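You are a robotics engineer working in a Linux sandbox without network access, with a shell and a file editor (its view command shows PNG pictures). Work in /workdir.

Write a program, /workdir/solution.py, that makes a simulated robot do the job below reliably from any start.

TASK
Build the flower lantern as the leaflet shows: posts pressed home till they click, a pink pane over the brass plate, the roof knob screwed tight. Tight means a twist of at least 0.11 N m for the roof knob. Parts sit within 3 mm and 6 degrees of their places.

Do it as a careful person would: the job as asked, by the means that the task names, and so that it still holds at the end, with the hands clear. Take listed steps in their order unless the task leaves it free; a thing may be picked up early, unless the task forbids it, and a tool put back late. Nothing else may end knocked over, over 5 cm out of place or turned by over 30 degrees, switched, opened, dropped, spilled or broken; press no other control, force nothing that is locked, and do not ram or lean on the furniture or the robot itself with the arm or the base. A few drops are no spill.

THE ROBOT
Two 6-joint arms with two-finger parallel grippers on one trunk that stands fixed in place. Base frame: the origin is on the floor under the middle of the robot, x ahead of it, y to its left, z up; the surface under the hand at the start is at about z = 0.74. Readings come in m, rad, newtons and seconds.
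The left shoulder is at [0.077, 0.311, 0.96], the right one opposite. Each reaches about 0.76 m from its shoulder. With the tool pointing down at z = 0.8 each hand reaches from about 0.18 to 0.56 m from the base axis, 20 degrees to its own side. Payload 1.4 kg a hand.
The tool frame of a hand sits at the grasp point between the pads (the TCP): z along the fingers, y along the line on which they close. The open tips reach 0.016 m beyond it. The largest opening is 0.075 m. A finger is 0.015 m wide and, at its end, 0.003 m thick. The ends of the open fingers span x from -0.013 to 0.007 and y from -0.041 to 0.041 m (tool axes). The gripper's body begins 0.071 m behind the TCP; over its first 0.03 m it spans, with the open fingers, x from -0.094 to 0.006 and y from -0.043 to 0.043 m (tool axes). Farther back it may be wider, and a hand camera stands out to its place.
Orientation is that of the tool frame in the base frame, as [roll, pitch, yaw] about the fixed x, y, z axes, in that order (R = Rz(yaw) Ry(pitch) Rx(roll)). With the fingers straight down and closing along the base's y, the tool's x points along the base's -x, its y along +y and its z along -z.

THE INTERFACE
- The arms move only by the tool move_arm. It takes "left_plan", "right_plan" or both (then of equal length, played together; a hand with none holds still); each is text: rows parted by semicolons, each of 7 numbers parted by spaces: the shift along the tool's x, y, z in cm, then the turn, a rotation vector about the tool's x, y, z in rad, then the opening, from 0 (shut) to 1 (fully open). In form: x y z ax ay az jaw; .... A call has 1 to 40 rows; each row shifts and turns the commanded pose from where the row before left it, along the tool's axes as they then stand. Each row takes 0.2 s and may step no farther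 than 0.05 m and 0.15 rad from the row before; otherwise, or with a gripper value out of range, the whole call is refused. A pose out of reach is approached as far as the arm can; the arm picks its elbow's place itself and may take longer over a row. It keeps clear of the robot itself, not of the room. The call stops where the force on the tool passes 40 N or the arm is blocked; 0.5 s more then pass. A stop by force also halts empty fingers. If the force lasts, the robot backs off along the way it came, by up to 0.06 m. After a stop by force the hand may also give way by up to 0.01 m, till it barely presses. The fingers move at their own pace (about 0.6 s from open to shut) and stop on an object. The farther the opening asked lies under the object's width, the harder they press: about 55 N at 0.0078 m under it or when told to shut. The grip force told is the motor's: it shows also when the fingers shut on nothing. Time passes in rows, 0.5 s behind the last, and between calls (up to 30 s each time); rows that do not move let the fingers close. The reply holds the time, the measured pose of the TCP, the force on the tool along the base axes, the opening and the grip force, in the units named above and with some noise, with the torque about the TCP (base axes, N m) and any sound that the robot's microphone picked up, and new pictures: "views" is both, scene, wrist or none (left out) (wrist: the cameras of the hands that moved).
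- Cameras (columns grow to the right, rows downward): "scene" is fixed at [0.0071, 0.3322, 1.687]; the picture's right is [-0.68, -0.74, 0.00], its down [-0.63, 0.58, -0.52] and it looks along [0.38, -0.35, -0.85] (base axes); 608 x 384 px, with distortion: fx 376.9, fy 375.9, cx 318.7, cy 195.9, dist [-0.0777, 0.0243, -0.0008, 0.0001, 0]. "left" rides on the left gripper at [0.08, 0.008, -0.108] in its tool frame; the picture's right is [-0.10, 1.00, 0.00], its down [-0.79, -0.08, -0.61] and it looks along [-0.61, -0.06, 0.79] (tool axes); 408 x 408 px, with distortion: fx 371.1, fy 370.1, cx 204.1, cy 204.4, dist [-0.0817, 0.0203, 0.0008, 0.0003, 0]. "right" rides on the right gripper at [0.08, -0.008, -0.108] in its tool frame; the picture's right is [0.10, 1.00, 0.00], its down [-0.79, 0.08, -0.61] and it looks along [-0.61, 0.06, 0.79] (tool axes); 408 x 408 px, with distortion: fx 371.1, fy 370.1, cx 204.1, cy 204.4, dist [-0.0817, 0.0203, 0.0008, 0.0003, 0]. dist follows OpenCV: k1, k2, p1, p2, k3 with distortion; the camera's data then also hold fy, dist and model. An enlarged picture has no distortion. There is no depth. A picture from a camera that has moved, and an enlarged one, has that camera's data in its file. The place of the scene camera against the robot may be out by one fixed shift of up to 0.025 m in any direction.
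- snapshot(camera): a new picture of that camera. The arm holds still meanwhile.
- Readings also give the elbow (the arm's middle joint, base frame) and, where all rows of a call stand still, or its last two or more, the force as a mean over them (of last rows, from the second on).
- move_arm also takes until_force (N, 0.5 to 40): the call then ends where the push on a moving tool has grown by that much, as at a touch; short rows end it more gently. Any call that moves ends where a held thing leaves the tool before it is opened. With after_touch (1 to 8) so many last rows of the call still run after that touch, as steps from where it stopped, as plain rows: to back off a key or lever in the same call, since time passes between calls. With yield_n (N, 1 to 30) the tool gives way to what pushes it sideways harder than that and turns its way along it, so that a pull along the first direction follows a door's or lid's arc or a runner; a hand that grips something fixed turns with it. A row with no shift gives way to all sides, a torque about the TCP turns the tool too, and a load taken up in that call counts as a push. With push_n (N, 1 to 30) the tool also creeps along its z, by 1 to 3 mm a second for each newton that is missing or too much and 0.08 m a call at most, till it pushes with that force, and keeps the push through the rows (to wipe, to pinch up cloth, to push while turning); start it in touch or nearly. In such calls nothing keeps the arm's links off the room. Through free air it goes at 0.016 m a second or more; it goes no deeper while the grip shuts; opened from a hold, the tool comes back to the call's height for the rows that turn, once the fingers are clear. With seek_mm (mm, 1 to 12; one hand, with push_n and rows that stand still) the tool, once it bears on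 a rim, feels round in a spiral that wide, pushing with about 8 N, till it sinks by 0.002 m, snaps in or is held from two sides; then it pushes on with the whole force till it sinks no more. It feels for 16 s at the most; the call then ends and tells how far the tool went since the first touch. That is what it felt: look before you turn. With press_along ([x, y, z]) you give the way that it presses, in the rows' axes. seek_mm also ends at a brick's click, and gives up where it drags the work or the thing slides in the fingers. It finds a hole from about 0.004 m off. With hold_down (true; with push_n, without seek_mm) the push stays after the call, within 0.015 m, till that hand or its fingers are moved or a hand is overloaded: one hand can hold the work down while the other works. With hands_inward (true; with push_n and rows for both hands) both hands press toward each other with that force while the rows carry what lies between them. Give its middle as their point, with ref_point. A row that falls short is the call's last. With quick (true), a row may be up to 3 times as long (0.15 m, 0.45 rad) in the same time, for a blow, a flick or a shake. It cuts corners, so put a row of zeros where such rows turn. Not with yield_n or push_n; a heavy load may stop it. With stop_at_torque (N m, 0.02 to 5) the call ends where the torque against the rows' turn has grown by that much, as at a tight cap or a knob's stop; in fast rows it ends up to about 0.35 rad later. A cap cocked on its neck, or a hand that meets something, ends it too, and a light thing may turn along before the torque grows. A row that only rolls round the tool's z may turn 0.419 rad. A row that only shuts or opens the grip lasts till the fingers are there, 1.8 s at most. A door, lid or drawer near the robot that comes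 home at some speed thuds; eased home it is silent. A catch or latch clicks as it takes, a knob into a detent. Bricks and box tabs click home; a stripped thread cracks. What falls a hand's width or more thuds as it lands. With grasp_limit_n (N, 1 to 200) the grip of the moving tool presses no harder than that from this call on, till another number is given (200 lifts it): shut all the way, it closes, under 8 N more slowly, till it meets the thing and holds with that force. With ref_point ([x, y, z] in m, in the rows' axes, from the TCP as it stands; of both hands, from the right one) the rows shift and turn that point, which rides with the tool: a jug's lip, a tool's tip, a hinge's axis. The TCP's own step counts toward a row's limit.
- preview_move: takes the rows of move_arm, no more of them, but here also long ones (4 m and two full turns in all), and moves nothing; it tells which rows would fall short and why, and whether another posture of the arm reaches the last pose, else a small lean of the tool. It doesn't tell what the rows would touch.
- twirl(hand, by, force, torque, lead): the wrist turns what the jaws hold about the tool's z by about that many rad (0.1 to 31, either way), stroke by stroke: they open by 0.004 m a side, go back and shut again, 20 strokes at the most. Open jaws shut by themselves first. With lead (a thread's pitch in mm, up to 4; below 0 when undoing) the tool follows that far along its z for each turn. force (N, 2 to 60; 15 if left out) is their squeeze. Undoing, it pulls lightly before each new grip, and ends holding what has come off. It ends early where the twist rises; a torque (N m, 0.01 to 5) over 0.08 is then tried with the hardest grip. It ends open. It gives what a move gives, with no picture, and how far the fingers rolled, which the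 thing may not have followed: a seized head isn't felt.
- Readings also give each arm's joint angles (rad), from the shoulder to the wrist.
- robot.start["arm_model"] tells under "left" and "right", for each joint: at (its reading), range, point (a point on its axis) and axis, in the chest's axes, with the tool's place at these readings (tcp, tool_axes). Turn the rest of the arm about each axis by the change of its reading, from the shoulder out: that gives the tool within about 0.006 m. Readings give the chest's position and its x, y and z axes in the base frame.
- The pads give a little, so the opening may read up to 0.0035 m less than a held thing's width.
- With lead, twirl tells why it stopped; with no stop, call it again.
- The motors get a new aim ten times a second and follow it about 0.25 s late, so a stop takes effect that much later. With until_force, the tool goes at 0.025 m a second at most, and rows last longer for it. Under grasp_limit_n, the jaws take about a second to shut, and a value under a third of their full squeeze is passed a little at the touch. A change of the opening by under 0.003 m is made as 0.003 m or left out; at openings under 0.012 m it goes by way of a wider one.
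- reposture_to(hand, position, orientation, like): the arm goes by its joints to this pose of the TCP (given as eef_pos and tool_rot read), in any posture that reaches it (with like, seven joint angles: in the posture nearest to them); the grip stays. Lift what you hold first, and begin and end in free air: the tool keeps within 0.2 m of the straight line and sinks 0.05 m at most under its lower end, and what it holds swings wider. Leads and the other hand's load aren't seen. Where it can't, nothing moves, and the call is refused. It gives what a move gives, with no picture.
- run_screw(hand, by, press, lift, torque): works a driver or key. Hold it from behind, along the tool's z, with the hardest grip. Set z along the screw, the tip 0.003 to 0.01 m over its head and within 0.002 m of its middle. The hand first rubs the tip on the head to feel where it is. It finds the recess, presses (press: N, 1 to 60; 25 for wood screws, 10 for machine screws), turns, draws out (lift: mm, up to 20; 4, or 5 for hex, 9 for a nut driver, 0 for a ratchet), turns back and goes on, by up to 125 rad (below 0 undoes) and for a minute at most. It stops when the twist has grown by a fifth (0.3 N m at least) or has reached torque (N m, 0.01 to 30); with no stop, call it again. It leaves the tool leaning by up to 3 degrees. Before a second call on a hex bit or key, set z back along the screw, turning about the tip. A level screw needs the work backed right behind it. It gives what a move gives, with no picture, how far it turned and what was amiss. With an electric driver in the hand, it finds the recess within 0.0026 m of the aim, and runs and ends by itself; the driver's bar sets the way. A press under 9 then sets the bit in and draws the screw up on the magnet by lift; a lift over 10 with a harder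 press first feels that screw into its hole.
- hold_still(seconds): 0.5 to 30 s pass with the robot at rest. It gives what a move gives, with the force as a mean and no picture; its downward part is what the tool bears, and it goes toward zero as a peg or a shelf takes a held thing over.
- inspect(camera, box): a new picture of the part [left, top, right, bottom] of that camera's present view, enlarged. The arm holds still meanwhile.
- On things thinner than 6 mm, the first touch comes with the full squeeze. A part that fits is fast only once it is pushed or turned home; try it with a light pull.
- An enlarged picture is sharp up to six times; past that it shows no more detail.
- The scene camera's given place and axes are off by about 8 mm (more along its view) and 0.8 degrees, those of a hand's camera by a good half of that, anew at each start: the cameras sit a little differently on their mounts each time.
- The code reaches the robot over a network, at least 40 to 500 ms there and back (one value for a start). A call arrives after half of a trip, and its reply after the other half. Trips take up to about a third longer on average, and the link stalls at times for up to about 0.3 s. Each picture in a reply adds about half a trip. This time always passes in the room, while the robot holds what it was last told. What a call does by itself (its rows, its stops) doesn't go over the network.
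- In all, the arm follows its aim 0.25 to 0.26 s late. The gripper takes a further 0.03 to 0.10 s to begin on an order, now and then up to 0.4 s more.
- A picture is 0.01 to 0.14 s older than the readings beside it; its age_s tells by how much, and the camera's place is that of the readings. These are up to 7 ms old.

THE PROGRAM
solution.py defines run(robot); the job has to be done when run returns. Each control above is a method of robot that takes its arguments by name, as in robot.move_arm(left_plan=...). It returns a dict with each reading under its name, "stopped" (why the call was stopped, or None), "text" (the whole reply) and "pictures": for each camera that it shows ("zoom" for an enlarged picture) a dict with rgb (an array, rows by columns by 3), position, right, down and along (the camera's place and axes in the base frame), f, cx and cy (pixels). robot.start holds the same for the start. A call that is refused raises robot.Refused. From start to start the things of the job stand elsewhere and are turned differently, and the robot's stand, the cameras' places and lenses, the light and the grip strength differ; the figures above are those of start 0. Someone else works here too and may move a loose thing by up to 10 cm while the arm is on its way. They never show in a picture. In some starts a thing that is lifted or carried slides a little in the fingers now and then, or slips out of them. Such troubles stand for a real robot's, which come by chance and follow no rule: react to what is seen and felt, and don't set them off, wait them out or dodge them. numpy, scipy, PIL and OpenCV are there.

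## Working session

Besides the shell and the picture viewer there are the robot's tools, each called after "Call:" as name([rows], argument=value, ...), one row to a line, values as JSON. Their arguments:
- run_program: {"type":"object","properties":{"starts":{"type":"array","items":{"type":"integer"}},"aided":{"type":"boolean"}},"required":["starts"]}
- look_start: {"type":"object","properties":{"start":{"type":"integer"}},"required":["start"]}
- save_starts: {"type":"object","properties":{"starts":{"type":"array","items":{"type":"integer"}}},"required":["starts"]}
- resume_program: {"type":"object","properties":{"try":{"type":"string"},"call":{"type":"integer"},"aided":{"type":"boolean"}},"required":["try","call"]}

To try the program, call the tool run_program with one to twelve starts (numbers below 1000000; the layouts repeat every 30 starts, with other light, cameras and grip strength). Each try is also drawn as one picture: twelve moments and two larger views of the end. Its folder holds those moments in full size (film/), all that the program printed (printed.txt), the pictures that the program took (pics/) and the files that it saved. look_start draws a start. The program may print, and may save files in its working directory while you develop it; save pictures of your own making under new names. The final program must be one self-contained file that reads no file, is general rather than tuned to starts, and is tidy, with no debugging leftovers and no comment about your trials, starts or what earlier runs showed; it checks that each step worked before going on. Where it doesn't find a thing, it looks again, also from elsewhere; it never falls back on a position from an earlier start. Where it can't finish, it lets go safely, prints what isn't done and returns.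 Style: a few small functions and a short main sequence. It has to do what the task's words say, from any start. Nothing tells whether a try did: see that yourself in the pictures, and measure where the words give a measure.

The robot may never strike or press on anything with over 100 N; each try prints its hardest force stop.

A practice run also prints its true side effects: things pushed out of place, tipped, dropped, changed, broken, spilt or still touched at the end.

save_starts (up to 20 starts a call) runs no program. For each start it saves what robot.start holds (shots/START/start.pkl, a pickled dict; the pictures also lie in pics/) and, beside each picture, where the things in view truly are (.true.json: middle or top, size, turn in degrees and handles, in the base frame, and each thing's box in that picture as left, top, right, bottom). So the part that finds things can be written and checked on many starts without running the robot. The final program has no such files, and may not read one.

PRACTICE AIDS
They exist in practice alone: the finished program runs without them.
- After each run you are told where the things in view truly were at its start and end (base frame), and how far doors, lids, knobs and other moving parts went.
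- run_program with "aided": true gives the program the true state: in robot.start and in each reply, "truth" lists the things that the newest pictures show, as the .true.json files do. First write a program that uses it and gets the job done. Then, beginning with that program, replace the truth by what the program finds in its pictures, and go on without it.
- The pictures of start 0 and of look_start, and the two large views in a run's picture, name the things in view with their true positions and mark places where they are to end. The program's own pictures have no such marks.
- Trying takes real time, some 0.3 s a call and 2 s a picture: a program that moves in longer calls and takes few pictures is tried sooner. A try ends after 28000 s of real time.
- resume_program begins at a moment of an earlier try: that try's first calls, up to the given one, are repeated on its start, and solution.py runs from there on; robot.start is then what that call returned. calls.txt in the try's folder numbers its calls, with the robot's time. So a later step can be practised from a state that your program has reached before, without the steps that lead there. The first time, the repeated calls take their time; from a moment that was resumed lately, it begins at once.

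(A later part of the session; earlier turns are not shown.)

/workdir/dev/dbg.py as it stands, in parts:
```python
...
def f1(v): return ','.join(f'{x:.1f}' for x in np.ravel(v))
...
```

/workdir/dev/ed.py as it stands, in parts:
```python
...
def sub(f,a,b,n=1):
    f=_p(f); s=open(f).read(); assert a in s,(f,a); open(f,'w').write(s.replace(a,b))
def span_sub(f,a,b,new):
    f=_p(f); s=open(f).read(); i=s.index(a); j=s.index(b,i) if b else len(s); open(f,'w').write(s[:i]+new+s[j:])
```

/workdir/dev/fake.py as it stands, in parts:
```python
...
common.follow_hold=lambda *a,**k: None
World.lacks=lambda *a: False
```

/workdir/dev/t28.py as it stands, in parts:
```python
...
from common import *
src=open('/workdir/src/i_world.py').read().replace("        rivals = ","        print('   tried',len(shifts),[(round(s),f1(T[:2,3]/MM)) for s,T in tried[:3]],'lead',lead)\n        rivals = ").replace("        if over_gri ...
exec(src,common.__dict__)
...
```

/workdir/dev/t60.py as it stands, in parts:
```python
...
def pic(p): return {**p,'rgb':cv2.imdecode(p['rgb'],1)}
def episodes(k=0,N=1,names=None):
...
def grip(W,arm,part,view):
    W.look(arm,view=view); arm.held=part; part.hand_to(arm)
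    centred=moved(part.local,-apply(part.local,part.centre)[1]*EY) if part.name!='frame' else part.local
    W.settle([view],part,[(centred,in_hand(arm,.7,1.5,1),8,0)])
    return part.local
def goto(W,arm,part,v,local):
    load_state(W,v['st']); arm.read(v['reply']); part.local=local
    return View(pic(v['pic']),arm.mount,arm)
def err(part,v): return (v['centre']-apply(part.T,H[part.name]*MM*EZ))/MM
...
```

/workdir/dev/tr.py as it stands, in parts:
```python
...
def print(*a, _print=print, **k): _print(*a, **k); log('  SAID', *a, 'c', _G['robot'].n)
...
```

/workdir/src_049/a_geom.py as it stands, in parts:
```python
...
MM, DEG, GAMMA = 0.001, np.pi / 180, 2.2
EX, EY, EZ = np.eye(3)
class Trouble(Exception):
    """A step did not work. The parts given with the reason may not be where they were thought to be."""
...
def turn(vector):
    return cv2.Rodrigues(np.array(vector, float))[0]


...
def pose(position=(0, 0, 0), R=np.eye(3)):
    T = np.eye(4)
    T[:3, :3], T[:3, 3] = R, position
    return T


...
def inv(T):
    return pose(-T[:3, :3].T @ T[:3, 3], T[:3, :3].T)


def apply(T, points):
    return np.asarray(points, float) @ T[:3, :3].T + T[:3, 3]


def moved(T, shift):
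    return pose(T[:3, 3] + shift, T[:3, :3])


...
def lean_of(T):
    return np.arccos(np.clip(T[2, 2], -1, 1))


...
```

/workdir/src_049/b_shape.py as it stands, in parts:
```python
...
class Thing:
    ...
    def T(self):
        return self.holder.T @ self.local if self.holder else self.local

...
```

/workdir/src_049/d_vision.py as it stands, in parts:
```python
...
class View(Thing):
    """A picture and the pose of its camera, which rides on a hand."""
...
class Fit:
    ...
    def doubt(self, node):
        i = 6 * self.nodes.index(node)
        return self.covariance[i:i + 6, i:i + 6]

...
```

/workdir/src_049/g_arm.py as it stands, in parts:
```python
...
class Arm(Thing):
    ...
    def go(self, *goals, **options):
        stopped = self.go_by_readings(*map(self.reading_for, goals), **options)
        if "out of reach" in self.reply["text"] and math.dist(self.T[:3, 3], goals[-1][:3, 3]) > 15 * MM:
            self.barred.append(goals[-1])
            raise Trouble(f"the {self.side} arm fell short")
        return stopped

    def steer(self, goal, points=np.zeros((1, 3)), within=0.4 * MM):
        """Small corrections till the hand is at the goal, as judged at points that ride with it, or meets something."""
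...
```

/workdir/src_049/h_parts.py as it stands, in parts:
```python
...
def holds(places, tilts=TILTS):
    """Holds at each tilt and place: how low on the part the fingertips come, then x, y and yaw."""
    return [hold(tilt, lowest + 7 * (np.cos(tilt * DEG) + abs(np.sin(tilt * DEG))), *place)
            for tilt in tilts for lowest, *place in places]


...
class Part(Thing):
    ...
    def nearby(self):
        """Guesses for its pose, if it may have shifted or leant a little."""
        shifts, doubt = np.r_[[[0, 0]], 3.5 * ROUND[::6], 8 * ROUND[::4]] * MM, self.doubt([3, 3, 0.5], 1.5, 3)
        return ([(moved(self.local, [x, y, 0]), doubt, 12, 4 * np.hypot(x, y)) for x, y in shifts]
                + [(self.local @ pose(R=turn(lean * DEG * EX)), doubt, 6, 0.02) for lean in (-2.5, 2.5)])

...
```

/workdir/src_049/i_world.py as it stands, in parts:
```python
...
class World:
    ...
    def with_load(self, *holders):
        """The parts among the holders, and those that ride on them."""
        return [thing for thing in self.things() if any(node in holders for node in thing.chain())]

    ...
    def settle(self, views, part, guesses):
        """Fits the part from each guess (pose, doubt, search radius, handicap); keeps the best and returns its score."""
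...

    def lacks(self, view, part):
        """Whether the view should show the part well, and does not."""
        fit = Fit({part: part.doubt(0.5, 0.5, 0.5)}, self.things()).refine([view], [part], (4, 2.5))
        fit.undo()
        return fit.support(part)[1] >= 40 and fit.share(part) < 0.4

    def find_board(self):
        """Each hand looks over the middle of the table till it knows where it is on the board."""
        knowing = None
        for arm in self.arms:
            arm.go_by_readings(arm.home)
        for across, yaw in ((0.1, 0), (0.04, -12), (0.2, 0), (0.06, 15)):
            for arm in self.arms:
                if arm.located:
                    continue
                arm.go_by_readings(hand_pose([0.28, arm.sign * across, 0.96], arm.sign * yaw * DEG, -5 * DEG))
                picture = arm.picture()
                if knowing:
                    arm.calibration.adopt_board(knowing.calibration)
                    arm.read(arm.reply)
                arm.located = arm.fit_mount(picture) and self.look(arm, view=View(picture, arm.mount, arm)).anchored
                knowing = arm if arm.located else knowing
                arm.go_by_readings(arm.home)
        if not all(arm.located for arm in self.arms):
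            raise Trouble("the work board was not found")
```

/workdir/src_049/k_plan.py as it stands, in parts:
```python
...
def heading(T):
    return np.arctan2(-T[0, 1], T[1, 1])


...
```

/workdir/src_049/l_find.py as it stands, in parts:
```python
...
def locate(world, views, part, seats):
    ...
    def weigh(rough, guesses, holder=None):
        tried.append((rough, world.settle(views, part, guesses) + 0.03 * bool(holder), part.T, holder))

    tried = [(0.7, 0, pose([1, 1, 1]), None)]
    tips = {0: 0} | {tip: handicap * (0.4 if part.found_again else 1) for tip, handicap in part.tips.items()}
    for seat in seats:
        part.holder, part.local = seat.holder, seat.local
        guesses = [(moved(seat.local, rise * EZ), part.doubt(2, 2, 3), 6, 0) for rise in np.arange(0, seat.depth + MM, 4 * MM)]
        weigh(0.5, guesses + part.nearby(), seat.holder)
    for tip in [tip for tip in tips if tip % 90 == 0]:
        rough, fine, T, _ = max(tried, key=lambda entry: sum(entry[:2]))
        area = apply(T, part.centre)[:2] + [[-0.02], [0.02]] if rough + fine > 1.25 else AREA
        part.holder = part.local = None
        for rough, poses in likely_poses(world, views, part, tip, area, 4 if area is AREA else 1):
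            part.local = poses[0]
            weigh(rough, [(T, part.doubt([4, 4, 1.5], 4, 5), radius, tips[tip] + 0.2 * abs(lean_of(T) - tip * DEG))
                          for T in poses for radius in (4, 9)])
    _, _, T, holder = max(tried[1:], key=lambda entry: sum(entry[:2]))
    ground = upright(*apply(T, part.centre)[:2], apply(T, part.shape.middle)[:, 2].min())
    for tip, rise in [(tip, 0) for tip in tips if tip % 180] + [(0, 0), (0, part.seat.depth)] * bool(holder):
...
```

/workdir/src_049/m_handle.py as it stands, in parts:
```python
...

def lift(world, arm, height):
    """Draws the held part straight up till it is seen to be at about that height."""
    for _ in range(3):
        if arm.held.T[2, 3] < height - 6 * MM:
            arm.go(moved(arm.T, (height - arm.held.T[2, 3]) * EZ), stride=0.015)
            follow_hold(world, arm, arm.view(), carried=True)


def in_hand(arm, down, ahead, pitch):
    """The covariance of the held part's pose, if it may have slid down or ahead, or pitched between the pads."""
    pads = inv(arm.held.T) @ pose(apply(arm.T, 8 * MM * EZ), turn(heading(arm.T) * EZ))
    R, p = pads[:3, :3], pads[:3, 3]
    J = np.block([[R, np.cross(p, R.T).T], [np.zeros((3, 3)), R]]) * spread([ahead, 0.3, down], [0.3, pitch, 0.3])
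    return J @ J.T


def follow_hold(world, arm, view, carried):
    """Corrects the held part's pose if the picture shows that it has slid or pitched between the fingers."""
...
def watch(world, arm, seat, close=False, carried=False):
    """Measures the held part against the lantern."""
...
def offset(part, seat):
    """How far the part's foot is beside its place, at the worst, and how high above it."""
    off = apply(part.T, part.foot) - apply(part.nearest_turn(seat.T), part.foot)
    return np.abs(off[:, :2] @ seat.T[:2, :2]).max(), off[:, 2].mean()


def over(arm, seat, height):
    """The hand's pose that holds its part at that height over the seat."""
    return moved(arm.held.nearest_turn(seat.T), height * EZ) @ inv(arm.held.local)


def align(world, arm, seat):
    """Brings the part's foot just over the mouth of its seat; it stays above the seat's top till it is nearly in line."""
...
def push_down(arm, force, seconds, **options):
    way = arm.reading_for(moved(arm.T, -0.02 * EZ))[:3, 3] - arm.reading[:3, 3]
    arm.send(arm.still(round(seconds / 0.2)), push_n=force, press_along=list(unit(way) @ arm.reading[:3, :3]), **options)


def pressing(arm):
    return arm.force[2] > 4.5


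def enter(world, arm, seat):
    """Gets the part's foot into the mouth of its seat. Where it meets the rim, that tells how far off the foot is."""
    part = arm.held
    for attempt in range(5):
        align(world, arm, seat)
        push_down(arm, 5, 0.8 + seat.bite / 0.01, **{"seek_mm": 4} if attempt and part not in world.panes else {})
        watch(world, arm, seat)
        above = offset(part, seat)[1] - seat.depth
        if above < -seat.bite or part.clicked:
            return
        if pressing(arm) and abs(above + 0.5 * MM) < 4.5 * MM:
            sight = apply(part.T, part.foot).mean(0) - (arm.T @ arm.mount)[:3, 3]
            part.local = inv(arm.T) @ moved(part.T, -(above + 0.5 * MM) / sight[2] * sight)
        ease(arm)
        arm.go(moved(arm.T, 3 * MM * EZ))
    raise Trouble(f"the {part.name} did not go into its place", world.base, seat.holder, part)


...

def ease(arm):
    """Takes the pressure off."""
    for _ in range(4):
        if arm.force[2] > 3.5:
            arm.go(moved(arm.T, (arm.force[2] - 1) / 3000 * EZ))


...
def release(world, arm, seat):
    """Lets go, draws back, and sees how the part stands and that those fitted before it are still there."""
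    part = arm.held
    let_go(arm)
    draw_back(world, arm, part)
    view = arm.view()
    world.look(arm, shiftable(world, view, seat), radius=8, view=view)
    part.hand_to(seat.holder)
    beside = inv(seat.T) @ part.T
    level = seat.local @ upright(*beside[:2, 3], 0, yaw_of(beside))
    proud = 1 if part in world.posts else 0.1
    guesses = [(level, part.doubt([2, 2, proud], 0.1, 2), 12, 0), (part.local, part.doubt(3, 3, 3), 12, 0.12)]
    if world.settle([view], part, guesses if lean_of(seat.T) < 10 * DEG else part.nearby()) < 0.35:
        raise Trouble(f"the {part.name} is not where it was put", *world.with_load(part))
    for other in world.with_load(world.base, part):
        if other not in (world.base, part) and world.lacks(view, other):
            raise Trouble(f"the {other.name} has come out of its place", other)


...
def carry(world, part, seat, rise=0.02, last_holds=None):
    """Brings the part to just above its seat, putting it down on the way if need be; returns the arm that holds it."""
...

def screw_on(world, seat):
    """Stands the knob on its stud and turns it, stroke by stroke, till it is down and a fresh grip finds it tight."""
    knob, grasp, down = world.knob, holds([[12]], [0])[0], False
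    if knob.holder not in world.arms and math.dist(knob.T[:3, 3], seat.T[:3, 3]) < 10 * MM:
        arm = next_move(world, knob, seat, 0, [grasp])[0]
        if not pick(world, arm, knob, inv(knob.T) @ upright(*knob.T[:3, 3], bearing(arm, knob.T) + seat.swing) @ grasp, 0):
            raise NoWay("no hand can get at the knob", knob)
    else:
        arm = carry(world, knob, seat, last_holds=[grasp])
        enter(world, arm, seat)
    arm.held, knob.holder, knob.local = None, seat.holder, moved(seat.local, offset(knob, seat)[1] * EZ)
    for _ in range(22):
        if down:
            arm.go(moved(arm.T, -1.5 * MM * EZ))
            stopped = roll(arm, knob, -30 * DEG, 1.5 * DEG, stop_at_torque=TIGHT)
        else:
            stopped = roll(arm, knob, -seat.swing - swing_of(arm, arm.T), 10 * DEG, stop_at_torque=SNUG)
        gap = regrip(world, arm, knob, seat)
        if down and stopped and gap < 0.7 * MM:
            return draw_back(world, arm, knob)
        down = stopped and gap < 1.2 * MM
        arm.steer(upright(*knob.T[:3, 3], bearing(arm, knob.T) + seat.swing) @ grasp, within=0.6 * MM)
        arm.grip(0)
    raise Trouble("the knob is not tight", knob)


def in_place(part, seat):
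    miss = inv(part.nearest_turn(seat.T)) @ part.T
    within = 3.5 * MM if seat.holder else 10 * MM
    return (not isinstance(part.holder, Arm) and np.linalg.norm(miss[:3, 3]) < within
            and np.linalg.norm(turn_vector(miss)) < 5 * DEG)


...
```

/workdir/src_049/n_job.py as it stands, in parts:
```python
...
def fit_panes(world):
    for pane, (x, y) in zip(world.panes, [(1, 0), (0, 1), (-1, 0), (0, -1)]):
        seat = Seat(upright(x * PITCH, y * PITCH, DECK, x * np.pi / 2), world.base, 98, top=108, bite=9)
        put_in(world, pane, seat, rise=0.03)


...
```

View /workdir/v/k1.png

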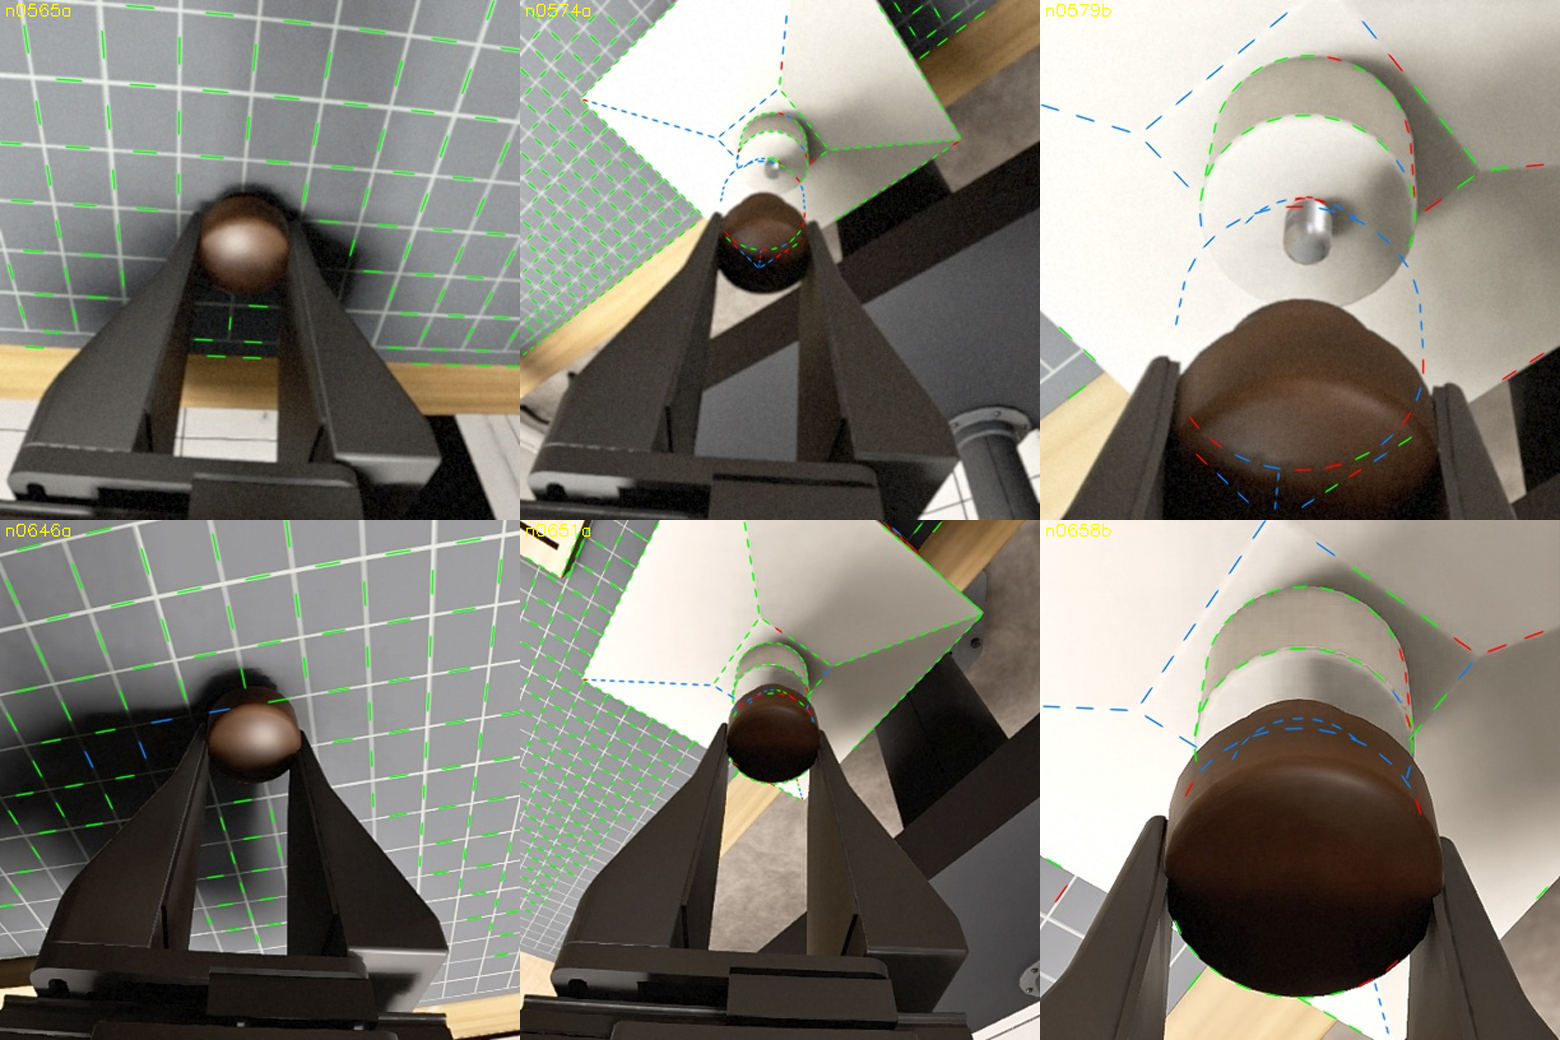

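```bash
cd /workdir/dev && export OMP_NUM_THREADS=1; (python3 t59.py 049_start101 049_start92 049_start78 049_start89 & python3 t59.py 049_start93 049_start94 049_start97 049_start99; wait); echo; cat > t67.py <<'E'
"""t67.py K N: knob in the hand above the roof"""
from t60 import *
for W,arm,part,e,view in episodes(int(sys.argv[1]),int(sys.argv[2]),['knob']):
    hold=grip(W,arm,part,view)
    vs=[v for v in e['views'][:3] if v['centre'][2]>.19 and not v['pushed']]
    if not vs: continue
    out=f"{e['run']:13s}"
    for v in vs[:2]:
        view=goto(W,arm,part,v,hold); H_=turn(heading(arm.T)*EZ)
        e0=err(part,v)@H_
        views=[view]+[View(pic(z),arm.mount,arm) for z in v['zooms']]
        ways=arm.T[:3,:3].T@np.c_[H_[:,0],-EZ]
        g=[(moved(hold,ways@[a*MM,d*MM]),in_hand(arm,2,2,.5),6,0.004*np.hypot(a,d)) for d in range(0,16,3) for a in range(-6,7,3)]
        part.tint=None
        s=W.settle(views,part,g); e1=err(part,v)@H_
        part.local=hold; follow_hold(W,arm,view,True); e2=err(part,v)@H_
        out+=f" | z{len(v['zooms'])} pick {e0[0]:5.1f},{e0[2]:5.1f} grid {e1[0]:5.1f},{e1[2]:5.1f} ({s:.2f}) fh {e2[0]:5.1f},{e2[2]:5.1f}"
    print(out,flush=True)
E
(python3 t67.py 0 2 > /tmp/a.txt 2>&1 & python3 t67.py 1 2 > /tmp/b.txt 2>&1; wait); cat /tmp/a.txt /tmp/b.txt
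```

```text
049_start93 15 64; 049_start94 16 87; 049_start97 15 69; 049_start99 15 64; 049_start101 15 66; 049_start92 19 81; 049_start78 14 78; 049_start89 16 90; 
042_start100  | z0 pick   0.4, -0.0 grid   0.5, -0.0 (0.76) fh   0.5, -0.0 | z1 pick   1.4, -0.5 grid   0.9,  0.1 (0.80) fh   1.5, -0.6
043_start109  | z0 pick   0.3,  0.3 grid   0.3,  0.4 (0.83) fh   0.3,  0.4 | z1 pick  -0.2, -0.6 grid  -0.3, -0.7 (0.70) fh  -0.3, -0.5
043_start63   | z0 pick   0.1,  0.7 grid   0.6, -0.2 (0.82) fh   0.2,  0.4 | z1 pick  -0.4,  0.7 grid  -0.2,  0.0 (0.79) fh  -0.2,  0.3
043_start69   | z0 pick  -0.4, -0.2 grid  -0.4, -0.2 (0.72) fh  -0.4, -0.2 | z1 pick   0.2,  0.0 grid  -0.2,  0.5 (0.73) fh   0.3,  0.1
043_start73   | z0 pick  -0.0,  0.1 grid  -0.5,  1.1 (0.75) fh   0.3,  0.1 | z1 pick   0.8, -0.6 grid   1.2, -0.7 (0.60) fh   0.2,  0.5
044_start104  | z0 pick   0.6,  2.3 grid   1.5,  0.8 (0.69) fh   1.0,  1.7 | z1 pick  -0.8,  1.1 grid  -0.2,  0.0 (0.82) fh  -0.5,  0.6
044_start67   | z0 pick   0.4, -0.3 grid   0.5, -0.4 (0.83) fh   0.4, -0.4 | z1 pick  -0.8, -0.6 grid  -1.1, -0.3 (0.76) fh  -0.9, -0.6
044_start71   | z0 pick   0.7,  0.5 grid   1.1, -0.2 (0.76) fh   0.9,  0.1 | z1 pick  -1.1,  0.5 grid  -0.9,  0.0 (0.81) fh  -0.8,  0.1
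044_start82   | z0 pick   2.5, -0.2 grid   2.5, -0.9 (0.70) fh   2.2, -0.6 | z1 pick   1.4, -0.6 grid   1.7, -1.7 (0.76) fh   1.4, -1.1
044_start88   | z0 pick  -0.1,  1.4 grid   0.4,  0.7 (0.68) fh   0.2,  1.0 | z1 pick  -0.1,  1.3 grid   0.3,  0.5 (0.85) fh   0.2,  0.9
044_start91   | z0 pick   1.0,  0.8 grid   1.2,  0.5 (0.72) fh   1.0,  0.8 | z1 pick  -0.8,  0.5 grid  -0.9,  0.6 (0.81) fh  -0.7,  0.5
048_start70   | z0 pick   0.4, -0.4 grid   0.2, -0.4 (0.72) fh   0.3, -0.4 | z1 pick   1.5,  0.6 grid   1.0,  1.1 (0.78) fh   1.5,  0.6
048_start79   | z0 pick   1.1,  0.1 grid   1.5, -0.3 (0.75) fh   1.2,  0.1 | z1 pick  -0.8,  0.1 grid  -0.6, -0.2 (0.75) fh  -0.6,  0.1
048_start81   | z0 pick   1.8, -0.2 grid   1.4, -0.0 (0.79) fh   1.5, -0.1 | z1 pick   0.0,  0.1 grid  -0.5,  0.4 (0.87) fh  -0.3,  0.3
049_start101  | z0 pick   0.5, -0.5 grid   0.8, -1.0 (0.79) fh   0.4, -0.4 | z1 pick   0.8,  0.2 grid   0.2,  0.7 (0.61) fh   0.8,  0.2
049_start89   | z0 pick   1.6, -0.2 grid   1.5, -0.0 (0.76) fh   1.6, -0.1 | z1 pick   0.4,  0.4 grid   0.1,  0.7 (0.81) fh   0.5,  0.5
049_start93   | z0 pick   0.5,  0.0 grid   0.4,  0.4 (0.76) fh   0.4,  0.3 | z1 pick  -1.0, -0.7 grid  -1.3, -0.2 (0.79) fh  -1.1, -0.4
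049_start97   | z0 pick  -0.2, -0.4 grid  -0.4, -0.0 (0.76) fh  -0.1, -0.4 | z1 pick   0.6, -0.5 grid   0.6, -0.5 (0.72) fh   0.7, -0.5
042_start87   | z0 pick   0.5,  0.9 grid   0.2,  1.3 (0.82) fh   0.5,  0.9 | z1 pick   0.8,  0.3 grid   0.6,  0.3 (0.86) fh   0.8,  0.3
043_start62   | z0 pick   2.4,  2.5 grid   1.0, -0.0 (0.82) fh   1.2, -0.3 | z1 pick   2.2,  2.7 grid   1.2, -0.7 (0.87) fh   1.3, -0.7
043_start65   | z0 pick   1.8,  0.1 grid   1.4,  0.4 (0.80) fh   1.5,  0.2 | z1 pick  -0.2, -0.4 grid  -0.8,  0.1 (0.85) fh  -0.5, -0.3
043_start72   | z0 pick   0.6, -0.3 grid   0.8, -0.4 (0.82) fh   0.6, -0.2 | z1 pick   0.2, -0.2 grid  -0.2,  0.2 (0.83) fh   0.1, -0.0
043_start77   | z0 pick   1.4,  0.6 grid   1.3,  1.1 (0.72) fh   1.5,  0.6 | z1 pick   1.2, -0.1 grid   1.2,  0.0 (0.79) fh   1.4, -0.2
044_start64   | z0 pick   1.2, -0.1 grid   0.8, -0.0 (0.80) fh   0.9, -0.1 | z1 pick  -0.8, -0.3 grid  -1.4, -0.1 (0.84) fh  -1.0, -0.3
044_start68   | z0 pick   2.8,  2.9 grid   1.0,  0.7 (0.75) fh   1.1,  0.6 | z1 pick   1.1,  2.4 grid  -0.9,  0.2 (0.81) fh  -0.7,  0.1
044_start78   | z0 pick   0.8,  0.9 grid   0.9,  1.0 (0.76) fh   0.9,  1.0 | z1 pick  -0.1,  0.3 grid  -0.1,  0.4 (0.78) fh   0.1,  0.3
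044_start85   | z0 pick   1.2, -0.0 grid   1.2, -0.0 (0.74) fh   1.2, -0.0 | z1 pick   0.4, -0.1 grid   0.1,  0.2 (0.82) fh   0.6, -0.2
044_start90   | z0 pick  -0.3, -0.8 grid   0.2, -0.8 (0.82) fh  -0.0, -0.6 | z1 pick   0.1, -0.7 grid   0.2, -0.5 (0.73) fh   0.3, -0.5
044_start90   | z0 pick   0.8,  1.3 grid   1.0,  0.9 (0.69) fh   0.9,  1.1 | z0 pick  -0.4,  0.1 grid  -0.2, -0.1 (0.69) fh  -0.3, -0.0
044_start96   | z0 pick   0.6,  1.1 grid   1.1,  0.4 (0.76) fh   1.0,  0.7 | z1 pick  -1.7,  1.3 grid  -1.2,  0.4 (0.75) fh  -1.4,  0.9
048_start75   | z0 pick   1.2,  0.8 grid   1.4,  0.1 (0.86) fh   1.2,  0.3 | z1 pick  -0.5,  1.2 grid  -0.7,  0.8 (0.89) fh  -0.5,  0.8
048_start80   | z0 pick  -0.9,  2.2 grid   0.5,  0.1 (0.79) fh   0.1,  0.5 | z1 pick  -2.5,  2.8 grid  -1.4,  0.6 (0.82) fh  -1.6,  1.1
048_start86   | z0 pick   1.5,  1.5 grid   1.1,  0.0 (0.72) fh   0.8,  0.5 | z1 pick   0.2,  1.5 grid   0.1, -0.5 (0.74) fh  -0.5,  0.5
048_start90   | z0 pick  -0.4,  0.3 grid  -0.6,  0.5 (0.69) fh  -0.5,  0.4 | z1 pick   0.5,  0.3 grid   0.1,  0.7 (0.84) fh   0.4,  0.4
049_start78   | z0 pick  -0.3, -0.0 grid  -0.2, -0.0 (0.72) fh  -0.2, -0.0 | z1 pick  -1.4,  0.5 grid  -1.5,  0.7 (0.70) fh  -1.2,  0.5
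049_start92   | z0 pick  -6.7, -0.1 grid   1.2,  0.4 (0.82) fh  -7.7, 11.5 | z1 pick  -9.2, -0.3 grid  -1.3,  0.1 (0.78) fh -10.0, 11.4
049_start92   | z0 pick   0.5,  0.7 grid   0.7,  0.5 (0.80) fh   0.7,  0.6 | z1 pick  -0.8,  0.5 grid  -0.6,  0.2 (0.86) fh  -0.7,  0.4
049_start94   | z0 pick   1.5,  0.3 grid   1.5,  0.3 (0.73) fh   1.5,  0.3 | z1 pick   1.7,  2.9 grid  -0.1,  1.0 (0.72) fh   0.5,  0.5
049_start99   | z0 pick  -0.5, -0.5 grid  -0.5, -0.5 (0.79) fh  -0.5, -0.5 | z1 pick  -0.4, -0.4 grid  -0.9,  0.2 (0.76) fh  -0.4, -0.3
```

```bash
cd /workdir/dev && for f in ../runs/04[2-9]*/log.txt; do awk '/##### knob/{k=1} k&&/^  entered/{split($2,a,","); split($3,f,","); printf "%s/%s ", a[3], f[3]}' $f; done; echo; for f in ../runs/04[2-9]*/log.txt; do awk '/^== /{k=($2=="pane")} /#####/{k=0} k&&/^  aligned/{al=1} k&&al&&/^  pushed/{al=0; split($3,a,","); split($4,f,","); if (f[3]>3.5 || a[3]>93) printf "%s/%s ", a[3], f[3]}' $f; done; echo; ./around 049_start89 "no free way" 12 3; ./around 049_start78 "does not sit" 14 8;  ./around 049_start93 "slipped" 8 14
```

```text
6.5/8.9 6.6/7.7 6.4/5.9 6.9/6.7 5.6/6.7 6.4/7.6 6.0/6.8 6.4/5.8 6.0/4.9 6.0/8.7 5.2/6.9 6.3/6.4 6.6/5.7 6.8/2.6 5.6/2.9 5.8/10.4 7.2/7.6 6.3/7.7 5.4/6.3 6.2/7.0 7.0/6.4 5.9/7.8 5.8/9.0 1.2/2.7 6.4/5.1 5.9/5.9 6.3/6.4 4.4/7.8 6.6/7.5 6.4/5.8 6.5/8.2 0.2/2.1 6.0/9.3 6.4/5.3 -0.1/2.6 6.2/7.1 6.3/7.9 6.3/5.3 6.5/8.7 6.5/8.0 
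93.9/1.3 94.4/1.2 93.6/2.0 93.2/1.7 94.7/1.1 93.9/1.2 94.0/1.9 93.3/1.4 93.7/1.1 93.3/1.2 93.1/0.3 93.2/1.4 98.2/6.4 97.4/5.7 94.1/1.9 93.5/1.1 93.3/1.9 93.6/2.1 94.7/0.4 93.8/2.7 93.8/0.6 99.6/7.2 97.6/6.3 96.6/7.0 97.0/10.1 96.9/8.9 96.4/1.9 95.7/1.1 101.5/7.1 94.1/1.7 93.5/1.6 93.8/1.4 93.2/0.4 94.1/1.7 93.5/1.8 93.3/1.3 93.5/1.4 93.9/1.0 94.0/0.1 94.4/2.3 93.8/0.7 95.3/7.1 93.6/1.5 105.5/9.1 93.7/0.4 94.6/1.5 93.3/1.4 93.1/0.8 106.9/11.9 91.7/6.2 93.3/1.2 93.5/0.6 93.3/2.8 93.5/1.6 94.0/1.1 94.9/1.6 93.1/0.9 106.8/7.3 98.2/2.5 98.4/-0.1 97.9/6.7 97.0/9.2 93.8/2.5 93.2/2.0 93.2/1.8 93.2/1.8 96.6/6.2 98.0/5.4 97.8/5.8 97.2/7.9 97.2/6.7 97.7/6.9 97.3/7.5 97.1/7.4 97.6/7.6 97.3/7.7 96.7/7.4 97.2/3.1 97.4/4.0 97.5/6.5 97.7/5.7 95.4/2.9 98.2/5.9 97.2/7.4 97.2/6.4 93.8/2.4 96.0/7.0 97.4/6.6 97.2/6.5 96.8/12.4 97.3/10.3 96.8/7.7 96.9/5.9 97.2/4.6 97.6/6.9 97.5/7.9 97.8/5.2 97.3/6.6 97.5/6.8 97.3/9.2 97.4/7.2 
  picked True .0194 -.6,.1,-.6,.5,-.5,.1
    c230 move_arm {'push_n': 8} heard: snap
  pushed 8 .6,.2,-2.2,-.4,.3,-1.2 1.3,.6,11.3
  n0235 release r board 280/288  .5,-.3,.6,.1,.1,0 | base 29/57 -.8,.1,0,0,0,-1.4
  settled post .85 -.3,-.9,1.0,.3,-.4,-.2
== post c 235 t 394.9
  chose left  tilt 20.0 -3.1,0,73.4 headings 0,-91.0
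  n0237 pick l board 98/103  .5,-.6,-.4,.1,.1,0
  settled post .91 -.5,0,.1,.2,.2,.1
  n0240 pick l board 78/85  .5,-1.7,-.6,.2,0,.2
  SHIFTED -1.0,.3,.2,.2,.2,0
  picked True .0194 -1.5,0,-.8,.6,.3,-.4
  SAID Trying again, as the left arm found no free way. c 243
##### posts c 243 cpu 178 real 1296
== post c 243 t 410.1
  FINAL post 2.7,0,0,0,0,-.4
  SHIFTED 2.4,.6,-.3,1.0,-3.5,0
  n0071 watch r board 29/32  -.5,-.2,-.4,.1,-.1,0 | base 105/137 .1,-.1,0,0,0,0 | cup 36/46 0,0,0,0,0,0
  n0077 watch r board 34/37  .5,-.2,0,0,.1,0 | base 114/160 .1,.1,0,0,0,0 | cup 62/132 0,-.2,0,-.1,.2,0
  settled base .71 0,0,0,0,0,0
  aligned -.5,-.5,8.5,-.2,-.1,0 -5.1,-1.8,.9
    c79 move_arm {'push_n': 5, 'seek_mm': 4} the right tool went since the first touch: [-.0049, -.0026, -.0053] | stopped in row 5 (right hand): it s
  pushed 5 -4.2,-3.5,2.6,.5,-2.2,0 -1.7,-.3,1.2
  n0080 watch r board 28/32  -.2,.6,.2,0,0,-.2 | base 107/127 -1.0,-.9,0,0,0,0 | cup 34/45 0,-.2,0,-.1,0,0
  entered -3.0,-2.3,2.5,.3,-2.2,0 -1.7,-.3,1.2
  pushed 5 -2.9,-3.0,2.2,.3,-2.3,0 -1.3,1.4,4.4
  pushed 5 -2.9,-2.9,2.1,.3,-2.3,0 -3.6,1.0,5.4
  sunk -2.9,-2.9,2.1,.3,-2.3,0 -3.6,1.0,5.4
  n0086 release r board 56/59  .6,.5,.3,-.1,.1,-.1 | base 142/154 -.1,-.1,0,0,0,.1
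  settled cup .56 -1.5,-.1,.2,-.9,2.3,0
  SAID Trying again, as the cup does not sit in its place. c 86
  FIND ['cup'] c 86
  settled cup .61 4.1,3.5,-1.3,.6,.4,0
  settled cup .88 .8,.3,0,0,.2,0
  settled cup .57 1.4,-.4,-3.1,.4,1.6,0
  settled cup .31 0,.1,-1.2,.1,2.3,0
  settled cup .55 -3.5,0,3.9,.8,3.5,0
  settled cup .31 -25.3,-10.1,8.1,-78.6,-2.2,1.7
  settled cup .88 -.2,-.7,23.9,.1,.1,0
  n0103 release r board 127/133  .3,-.4,.8,0,.1,.1 | base 5/7 0,0,0,0,0,0
  settled knob .56 .4,-.3,0,-.2,-.1,0
== base c 103 t 164.4
  chose right  tilt 10.0 -1.6,0,42.5 headings 0,0
  n0104 pick r board 92/97  0,0,-.4,0,0,0
  settled base .82 .2,-.1,-.3,-.2,-.2,-.1
  n0108 pick r board 12/12  .6,1.2,-.5,-.2,0,-.2
    c110 move_arm {} stopped in row 2 (right hand): the held thing left the tool; the commanded pose is now the measured one
  SAID Trying again, as the base slipped out of the fingers. c 110
  FIND ['base'] c 110
  settled base .36 .6,.1,-.9,.1,0,.3
  settled base .83 -1.2,-.2,-.2,-.2,0,.2
  settled base .42 -10.7,4.3,-.1,-1.0,1.0,-.7
  settled base .83 -.9,-1.1,.2,-.2,0,2.5
  located base lead .42 1.33 3 on None -1.3,-.2,11.8 lean .2 yaw .2
##### setting the base near c 118 cpu 150 real 1002
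== base c 118 t 189.2
  chose right  tilt 10.0 -1.6,0,42.5 headings .2,0
  n0119 pick r board 85/92  .4,1.0,-.6,-.1,0,-.2
  settled base .78 .1,-.1,-.1,.1,0,.1
  n0124 pick r board 13/13  -.2,.1,0,0,0,0
  picked True .0552 -1.0,.2,-.2,.2,.4,-.4
  n0129 watch r board 77/80  1.0,.3,.5,0,.2,-.2 | base 63/84 0,0,0,0,0,0
```

```bash
cd /workdir/dev && ./around 049_start89 "no free way" 0 16; python3 - <<'E'
from ed import *
span_sub('m_handle.py', 'def lift(', 'def in_hand(', '''def lift(world, arm, height):
    """Draws the held part straight up to that height; one that comes out of a rack has to be seen there."""
    for _ in range(3):
        if arm.held.T[2, 3] < height - 6 * MM:
            arm.go(moved(arm.T, (height - arm.held.T[2, 3]) * EZ), stride=0.015)
            if arm.held in world.posts + world.panes:
                follow_hold(world, arm, arm.view(), carried=True)


''')
span_sub('m_handle.py', 'def enter(', 'def ease(', '''def lift_out(world, arm, seat, what_happened):
    """Lifts the part clear of its seat, and returns the trouble that it had there."""
    arm.go(over(arm, seat, seat.top + 8 * MM), stride=0.012)
    return Trouble(f"the {arm.held.name} {what_happened}", world.base, seat.holder, arm.held)


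def enter(world, arm, seat):
    """Gets the part's foot into the mouth of its seat. Where it meets the rim, that tells how far off the foot is."""
    part = arm.held
    for attempt in range(5):
        align(world, arm, seat)
        for _ in range(3):
            push_down(arm, 5, 1, **{"seek_mm": 4} if attempt and part not in world.panes else {})
            if pressing(arm) or part.clicked or 15 * MM < offset(part, seat)[1] < seat.depth - seat.bite - 2 * MM:
                break
        watch(world, arm, seat)
        above = offset(part, seat)[1] - seat.depth
        if above < -seat.bite or part.clicked:
            return
        if pressing(arm) and above < 4 * MM:
            sight = apply(part.T, part.foot).mean(0) - (arm.T @ arm.mount)[:3, 3]
            part.local = inv(arm.T) @ moved(part.T, -(above + 0.5 * MM) / sight[2] * sight)
        ease(arm)
        arm.go(moved(arm.T, 3 * MM * EZ))
    raise lift_out(world, arm, seat, "did not go into its place")


def sink(world, arm, seat):
    """Lowers the part in its guides till it stands."""
    part = arm.held
    for force in (5, 5, 5, 5, 8, 8):
        height = offset(part, seat)[1]
        if height > 15 * MM and arm.force[2] > 12:
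            raise lift_out(world, arm, seat, "jammed on its way down")
        elif height > 15 * MM:
            arm.steer(over(arm, seat, max(height - 30 * MM, 8 * MM)), within=0.8 * MM)
            watch(world, arm, seat)
        elif part.clicked or height < 4 * MM and pressing(arm):
            return
        elif height < -10 * MM:
            raise lift_out(world, arm, seat, "found nothing to stand on")
        else:
            push_down(arm, force, 0.8 + max(height, 0) / 0.008)


''')
sub('m_handle.py', "sees how the part stands and that those fitted before it are still there.", "sees how the part stands. One that has clicked is in its place.")
sub('m_handle.py', '''    if world.settle([view], part, guesses if lean_of(seat.T) < 10 * DEG else part.nearby()) < 0.35:
        raise Trouble(f"the {part.name} is not where it was put", *world.with_load(part))
    for other in world.with_load(world.base, part):
        if other not in (world.base, part) and world.lacks(view, other):
            raise Trouble(f"the {other.name} has come out of its place", other)
''', '''    if part.clicked:
        world.settle([view], part, [(seat.local, part.doubt(0.3, 0.1, 0.3), 4, 0)])
        part.local = part.local if in_place(part, seat) else seat.local
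    elif world.settle([view], part, guesses if lean_of(seat.T) < 10 * DEG else part.nearby()) < 0.35:
        raise Trouble(f"the {part.name} is not where it was put", *world.with_load(part))
''')
span_sub('i_world.py', '    def lacks(', '    def find_board(', '')
sub('m_handle.py', '''        arm = carry(world, knob, seat, last_holds=[grasp])
        enter(world, arm, seat)
''', '''        arm = carry(world, knob, seat, last_holds=[grasp])
        put_on_stud(world, arm, seat, grasp)
''')
sub('m_handle.py', '''def screw_on(''', '''def put_on_stud(world, arm, seat, grasp):
    """Sees how the knob sits in the fingers, now that it shows against the roof, and stands it on its stud."""
    knob = arm.held
    knob.local = pose(inv(grasp)[:3, 3], knob.local[:3, :3])
    guesses = [(moved(knob.local, [ahead * MM, 0, down * MM]), in_hand(arm, 2, 2, 0.5), 6, 0.004 * np.hypot(ahead, down))
               for ahead in range(-9, 10, 3) for down in range(0, 16, 3)]
    world.settle([arm.view()], knob, guesses)
    enter(world, arm, seat)
    if offset(knob, seat)[1] < 3 * MM:
        raise lift_out(world, arm, seat, "missed its stud")


def screw_on(''')
sub('l_find.py', '''        weigh(0.5, guesses + part.nearby(), seat.holder)
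''', '''        weigh(0.5, guesses + part.nearby(), seat.holder)
        if (part.fitted or part is world.base) and tried[-1][1] > 0.48:
            return 1, 1
''')
sub('n_job.py', "top=108, bite=9)", "top=108, bite=5)")
sub('fake.py', "World.lacks=lambda *a: False\n", "")
E
cat > t68.py <<'E'
"""t68.py K N: put_on_stud's measurement"""
from t60 import *
import common
common.enter=lambda *a: None; common.offset=lambda *a: (0,1)
for W,arm,part,e,view in episodes(int(sys.argv[1]),int(sys.argv[2]),['knob']):
    hold=grip(W,arm,part,view)
    vs=[v for v in e['views'][:3] if v['centre'][2]>.19 and not v['pushed']]
    if not vs: continue
    v=vs[0]; view=goto(W,arm,part,v,hold); H_=turn(heading(arm.T)*EZ); arm.view=lambda: view
    put_on_stud(W,arm,None,holds([[12]],[0])[0]); print(e['run'][-3:],f1(err(part,v)@H_),end=' | ')
E
export OMP_NUM_THREADS=1; (python3 t68.py 0 2 > /tmp/a.txt 2>&1 & python3 t68.py 1 2 > /tmp/b.txt 2>&1; wait); cat /tmp/a.txt /tmp/b.txt
```

```text
  SAID Trying again, as the left arm found no free way. c 243
##### posts c 243 cpu 178 real 1296
== post c 243 t 410.1
  FINAL post 2.7,0,0,0,0,-.4
== post c 243 t 410.1
  FINAL post -.7,-.7,-.2,0,0,.1
== post c 243 t 410.1
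  chose left REST tilt 19.7 -2.0,0,74.6 headings .1,.2
  n0245 watch l board 205/205  1.1,-.1,-.2,.1,.2,.1 | base 0/0 0,0,0,0,0,0 | post 64/107 0,0,0,0,0,0
  pushed 5 .5,-.4,-1.5,0,-.2,-.1 .9,.7,7.8
  sunk .5,-.4,-1.5,0,-.2,-.1 .9,.7,7.8
  n0252 release l board 269/270  -.1,1.1,.6,-.1,.1,-.1 | base 11/16 -.3,.3,0,0,0,.5
  settled post .92 0,.6,.9,0,.3,0
  chose right  tilt 20.0 -3.1,0,73.4 headings .1,-.5
  n0254 pick r board 297/297  .4,-.5,.1,.2,0,-.1
  settled post .93 -.4,.1,-.1,0,.3,.2
  n0257 pick r board 208/208  1.0,.6,0,0,0,-.2
100 0.5,-0.7,-0.0 | 109 0.4,-0.6,0.3 | t63 0.2,0.4,0.4 | t69 -0.3,-0.9,-0.3 | t73 -0.6,-1.3,1.1 | 104 1.3,-0.9,1.1 | t67 0.4,-0.8,-0.3 | t71 0.9,-0.3,0.1 | t82 2.5,-0.0,-0.9 | t88 0.1,-1.2,1.1 | t91 1.0,-1.5,0.8 | t70 0.2,-0.4,-0.3 | t79 1.3,0.7,-0.0 | t81 1.3,-0.2,0.2 | 101 0.0,-0.4,0.0 | t89 1.4,-0.9,0.2 | t93 0.2,0.1,0.6 | t97 -0.7,-0.8,0.4 | t87 0.3,-0.6,1.2 | t62 1.1,-0.3,-0.2 | t65 1.4,-0.5,0.4 | t72 0.1,-0.6,0.7 | t77 0.9,-0.3,1.6 | t64 0.9,0.3,-0.1 | t68 0.9,-1.0,0.9 | t78 0.9,-1.1,0.9 | t85 1.3,-0.6,-0.1 | t90 0.1,-0.8,-0.8 | t90 0.9,-0.1,1.0 | t96 1.3,-1.7,0.2 | t75 1.3,-0.8,0.1 | t80 0.6,-0.0,-0.2 | t86 1.1,-0.4,0.1 | t90 -0.6,-0.9,0.5 | t78 -0.1,-0.7,-0.2 | t92 1.4,0.2,0.2 | t92 0.7,-0.3,0.6 | t94 1.4,-0.7,0.4 | t99 -0.7,-0.9,-0.1 | 
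```

```bash
cd /workdir/dev && for s in 78 89 92 93 94 97 99 101 76 84 95 98; do echo -n "$s: "; awk '/^== /{if(n)printf "%s%d ",substr(p,1,2),n; p=$2; n=0} /^  aligned/{n++} /SAID/{printf "!"; if(s++>0) exit} END{printf "%s%d\n",substr(p,1,2),n}' ../runs/049_start$s/log.txt; done; ./lg 049_start94 "##### knob" 60 150 | grep -v "settled\|regrip"; for s in 78 93 94 97 99; do grep "####\|END" ../runs/049_start$s/log.txt | awk '{printf "%s %s/%s; ",$2,$(NF-2),$NF}'; echo; done
```

```text
78: !cu2 ca1 po2 po2 po2 po1 pa1 pa1 pa1 pa1 fr1 !ro2
89: cu1 ca1 po2 po1 !po1 po1 !pa1
92: cu1 ca1 po2 po1 po1 po1 pa1 pa1 pa1 pa1 fr1 !ro2 !ro0
93: cu1 ca1 !po2 po1 po1 po1 pa1 pa1 pa1 pa1 fr1 !ro2
94: cu1 ca1 po4 po1 po2 po1 pa1 pa1 pa1 pa1 fr1 !ro2
97: cu1 ca1 po1 po1 po1 po1 pa1 pa1 pa1 pa1 fr1 !ro2
99: cu1 ca1 po1 po1 po1 po1 pa1 pa1 pa1 pa1 fr1 !ro2
101: cu1 ca1 po1 po1 po1 po1 pa1 pa1 pa1 pa1 fr1 !ro2 !ro0
76: cu1 ca1 po3 po1 po2 po1 pa1 pa1 pa4 !pa5 !pa2
84: cu1 ca1 po1 po1 po1 po1 pa1 pa1 !pa5 !pa5
95: cu1 ca1 po1 po1 po1 !po2 !po1
98: cu1 ca1 po3 po1 po1 po1 pa1 pa1 !pa5 !pa5
##### knob c 694 cpu 260 real 2644
  chose right  tilt 0 0,0,28.0 headings .2,119.3
  n0695 pick r board 173/179  -1.6,-.1,0,0,-.3,.1
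  n0700 pick r board 103/105  .3,.2,.5,.1,0,-.1
  picked True .0262 .5,0,1.1,-.2,-.1,.1
  n0705 watch r board 200/202  -1.8,-.4,.5,.1,-.4,-.1 | roof 123/164 .2,.1,0,0,0,0 | base 4/4 0,0,0,0,0,0 | knob 22/27 0,0,0,0,0,0
  SHIFTED .3,0,3.5,0,0,0
  n0708 watch r board 176/182  -.5,.3,-.1,-.1,-.2,.1 | roof 59/196 -.3,-.4,0,0,0,.1 | base 17/17 -1.1,.7,0,0,0,-1.3 | knob 32/54 0,0,.1,0,-.1,0
  n0717 watch r board 169/174  .2,.1,.8,-.1,0,.1 | roof 70/196 -.1,-.3,0,0,0,-.2 | base 0/0 -.5,-1.2,0,0,0,-1.0 | knob 36/56 0,.1,0,-.1,-.1,0
  n0723 watch r board 170/174  -.4,-.1,.5,0,-.1,-.1 | roof 68/197 .2,0,0,0,0,0 | base 0/0 0,0,0,0,0,0 | knob 36/58 0,.1,0,-.1,-.1,0
  n0727 watch r board 171/175  -.4,.1,.2,0,0,-.2 | roof 68/197 .2,-.1,0,0,0,0 | base 0/0 0,0,0,0,0,0 | knob 36/58 0,0,0,-.1,-.1,0
  aligned .8,-.5,10.1,-.2,-.3,0 1.8,2.5,-.9
  pushed 5 -.7,.6,6.7,-.3,.2,0 1.9,1.2,5.3
  SHIFTED .5,-.1,-.8,0,0,0
  n0730 watch r board 163/168  .2,-.3,-.3,.1,0,.1 | roof 104/137 -.3,-.3,0,0,0,-.4 | base 0/0 0,0,0,0,0,0 | knob 25/27 0,-.1,.1,0,0,0
  entered -.4,-.4,6.3,-.4,.1,0 1.9,1.2,5.3
  rolled -185.9 False [-.22, .12, .06] 2.9,.3,9.3
  gap 5.4 roof 89.2 base -125.8,-131.1,0,-.1,0,-2.5
  rolled -190.1 False [-.07, .05, .06] 4.0,1.3,6.4
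  gap 4.7 roof 87.7 base -125.9,-131.2,0,-.1,0,-2.5
  rolled -189.8 False [.18, -.15, .03] 3.7,.1,4.3
  gap 4.1 roof 87.1 base -125.9,-131.2,0,-.1,0,-2.5
  rolled -190.0 False [-.1, .19, .07] 4.7,2.0,2.9
  gap 3.5 roof 86.9 base -125.9,-131.2,0,-.1,0,-2.5
  rolled -190.1 False [.13, .01, .05] 3.1,.5,3.0
  gap 2.9 roof 86.9 base -125.9,-131.2,0,-.1,0,-2.5
  rolled -190.0 False [-.03, .1, .11] 4.2,1.3,1.8
  gap 2.4 roof 86.9 base -125.9,-131.2,0,-.1,0,-2.5
  rolled -189.9 False [.03, 0, .08] 3.8,1.1,2.4
  gap 1.8 roof 87.0 base -125.9,-131.2,0,-.1,0,-2.5
  rolled -190.2 False [-.08, .19, .06] 4.9,1.6,3.2
  gap 1.4 roof 87.0 base -125.9,-131.2,0,-.1,0,-2.5
  rolled -190.0 False [-.13, .12, .06] 4.2,1.8,2.6
  gap .7 roof 86.9 base -125.9,-131.2,0,-.1,0,-2.5
  rolled -190.3 False [-.07, .18, .07] 4.5,.7,2.1
  gap .2 roof 87.1 base -125.9,-131.2,0,-.1,0,-2.5
  rolled -190.4 False [-.09, .16, .06] 4.6,1.3,4.4
  gap -.4 roof 87.6 base -125.9,-131.2,0,-.1,0,-2.5
    c816 move_arm {'stop_at_torque': .14} stopped in row 18 (right hand): the torque grew by the amount asked; the commanded pose is now the measured 
  rolled -190.3 True [.08, .1, -.05] 4.4,2.5,1.6
  gap -.4 roof 87.5 base -125.9,-131.2,0,-.1,0,-2.5
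    c823 move_arm {'stop_at_torque': .21} stopped in row 9 (right hand): the torque grew by the amount asked; the commanded pose is now the measured o
  rolled -30.0 True [.16, -.09, .02] 2.0,1.7,2.2
  gap -.4 roof 87.1 base -125.9,-131.2,0,-.1,0,-2.5
  SAID The lantern is built. c 827
END c 829 cpu 274 real 3446
finding 1/0; cup 327/1192; cup 337/1303; setting 340/1342; posts 343/1371; panes 380/1819; frame 436/2439; knob 451/2610; c 461/3236; 
finding 1/0; cup 131/814; setting 137/931; setting 150/1002; posts 153/1041; panes 177/1345; frame 216/1751; knob 229/1883; c 239/2436; 
finding 1/0; cup 129/798; setting 138/971; posts 148/1079; panes 194/1844; frame 249/2483; knob 260/2644; c 274/3446; 
finding 1/0; cup 277/1167; setting 285/1273; posts 291/1340; panes 323/1751; frame 375/2325; knob 389/2471; c 400/3120; 
finding 1/0; cup 138/849; setting 146/977; posts 154/1071; panes 179/1446; frame 225/1962; knob 239/2155; c 249/2774; 
```

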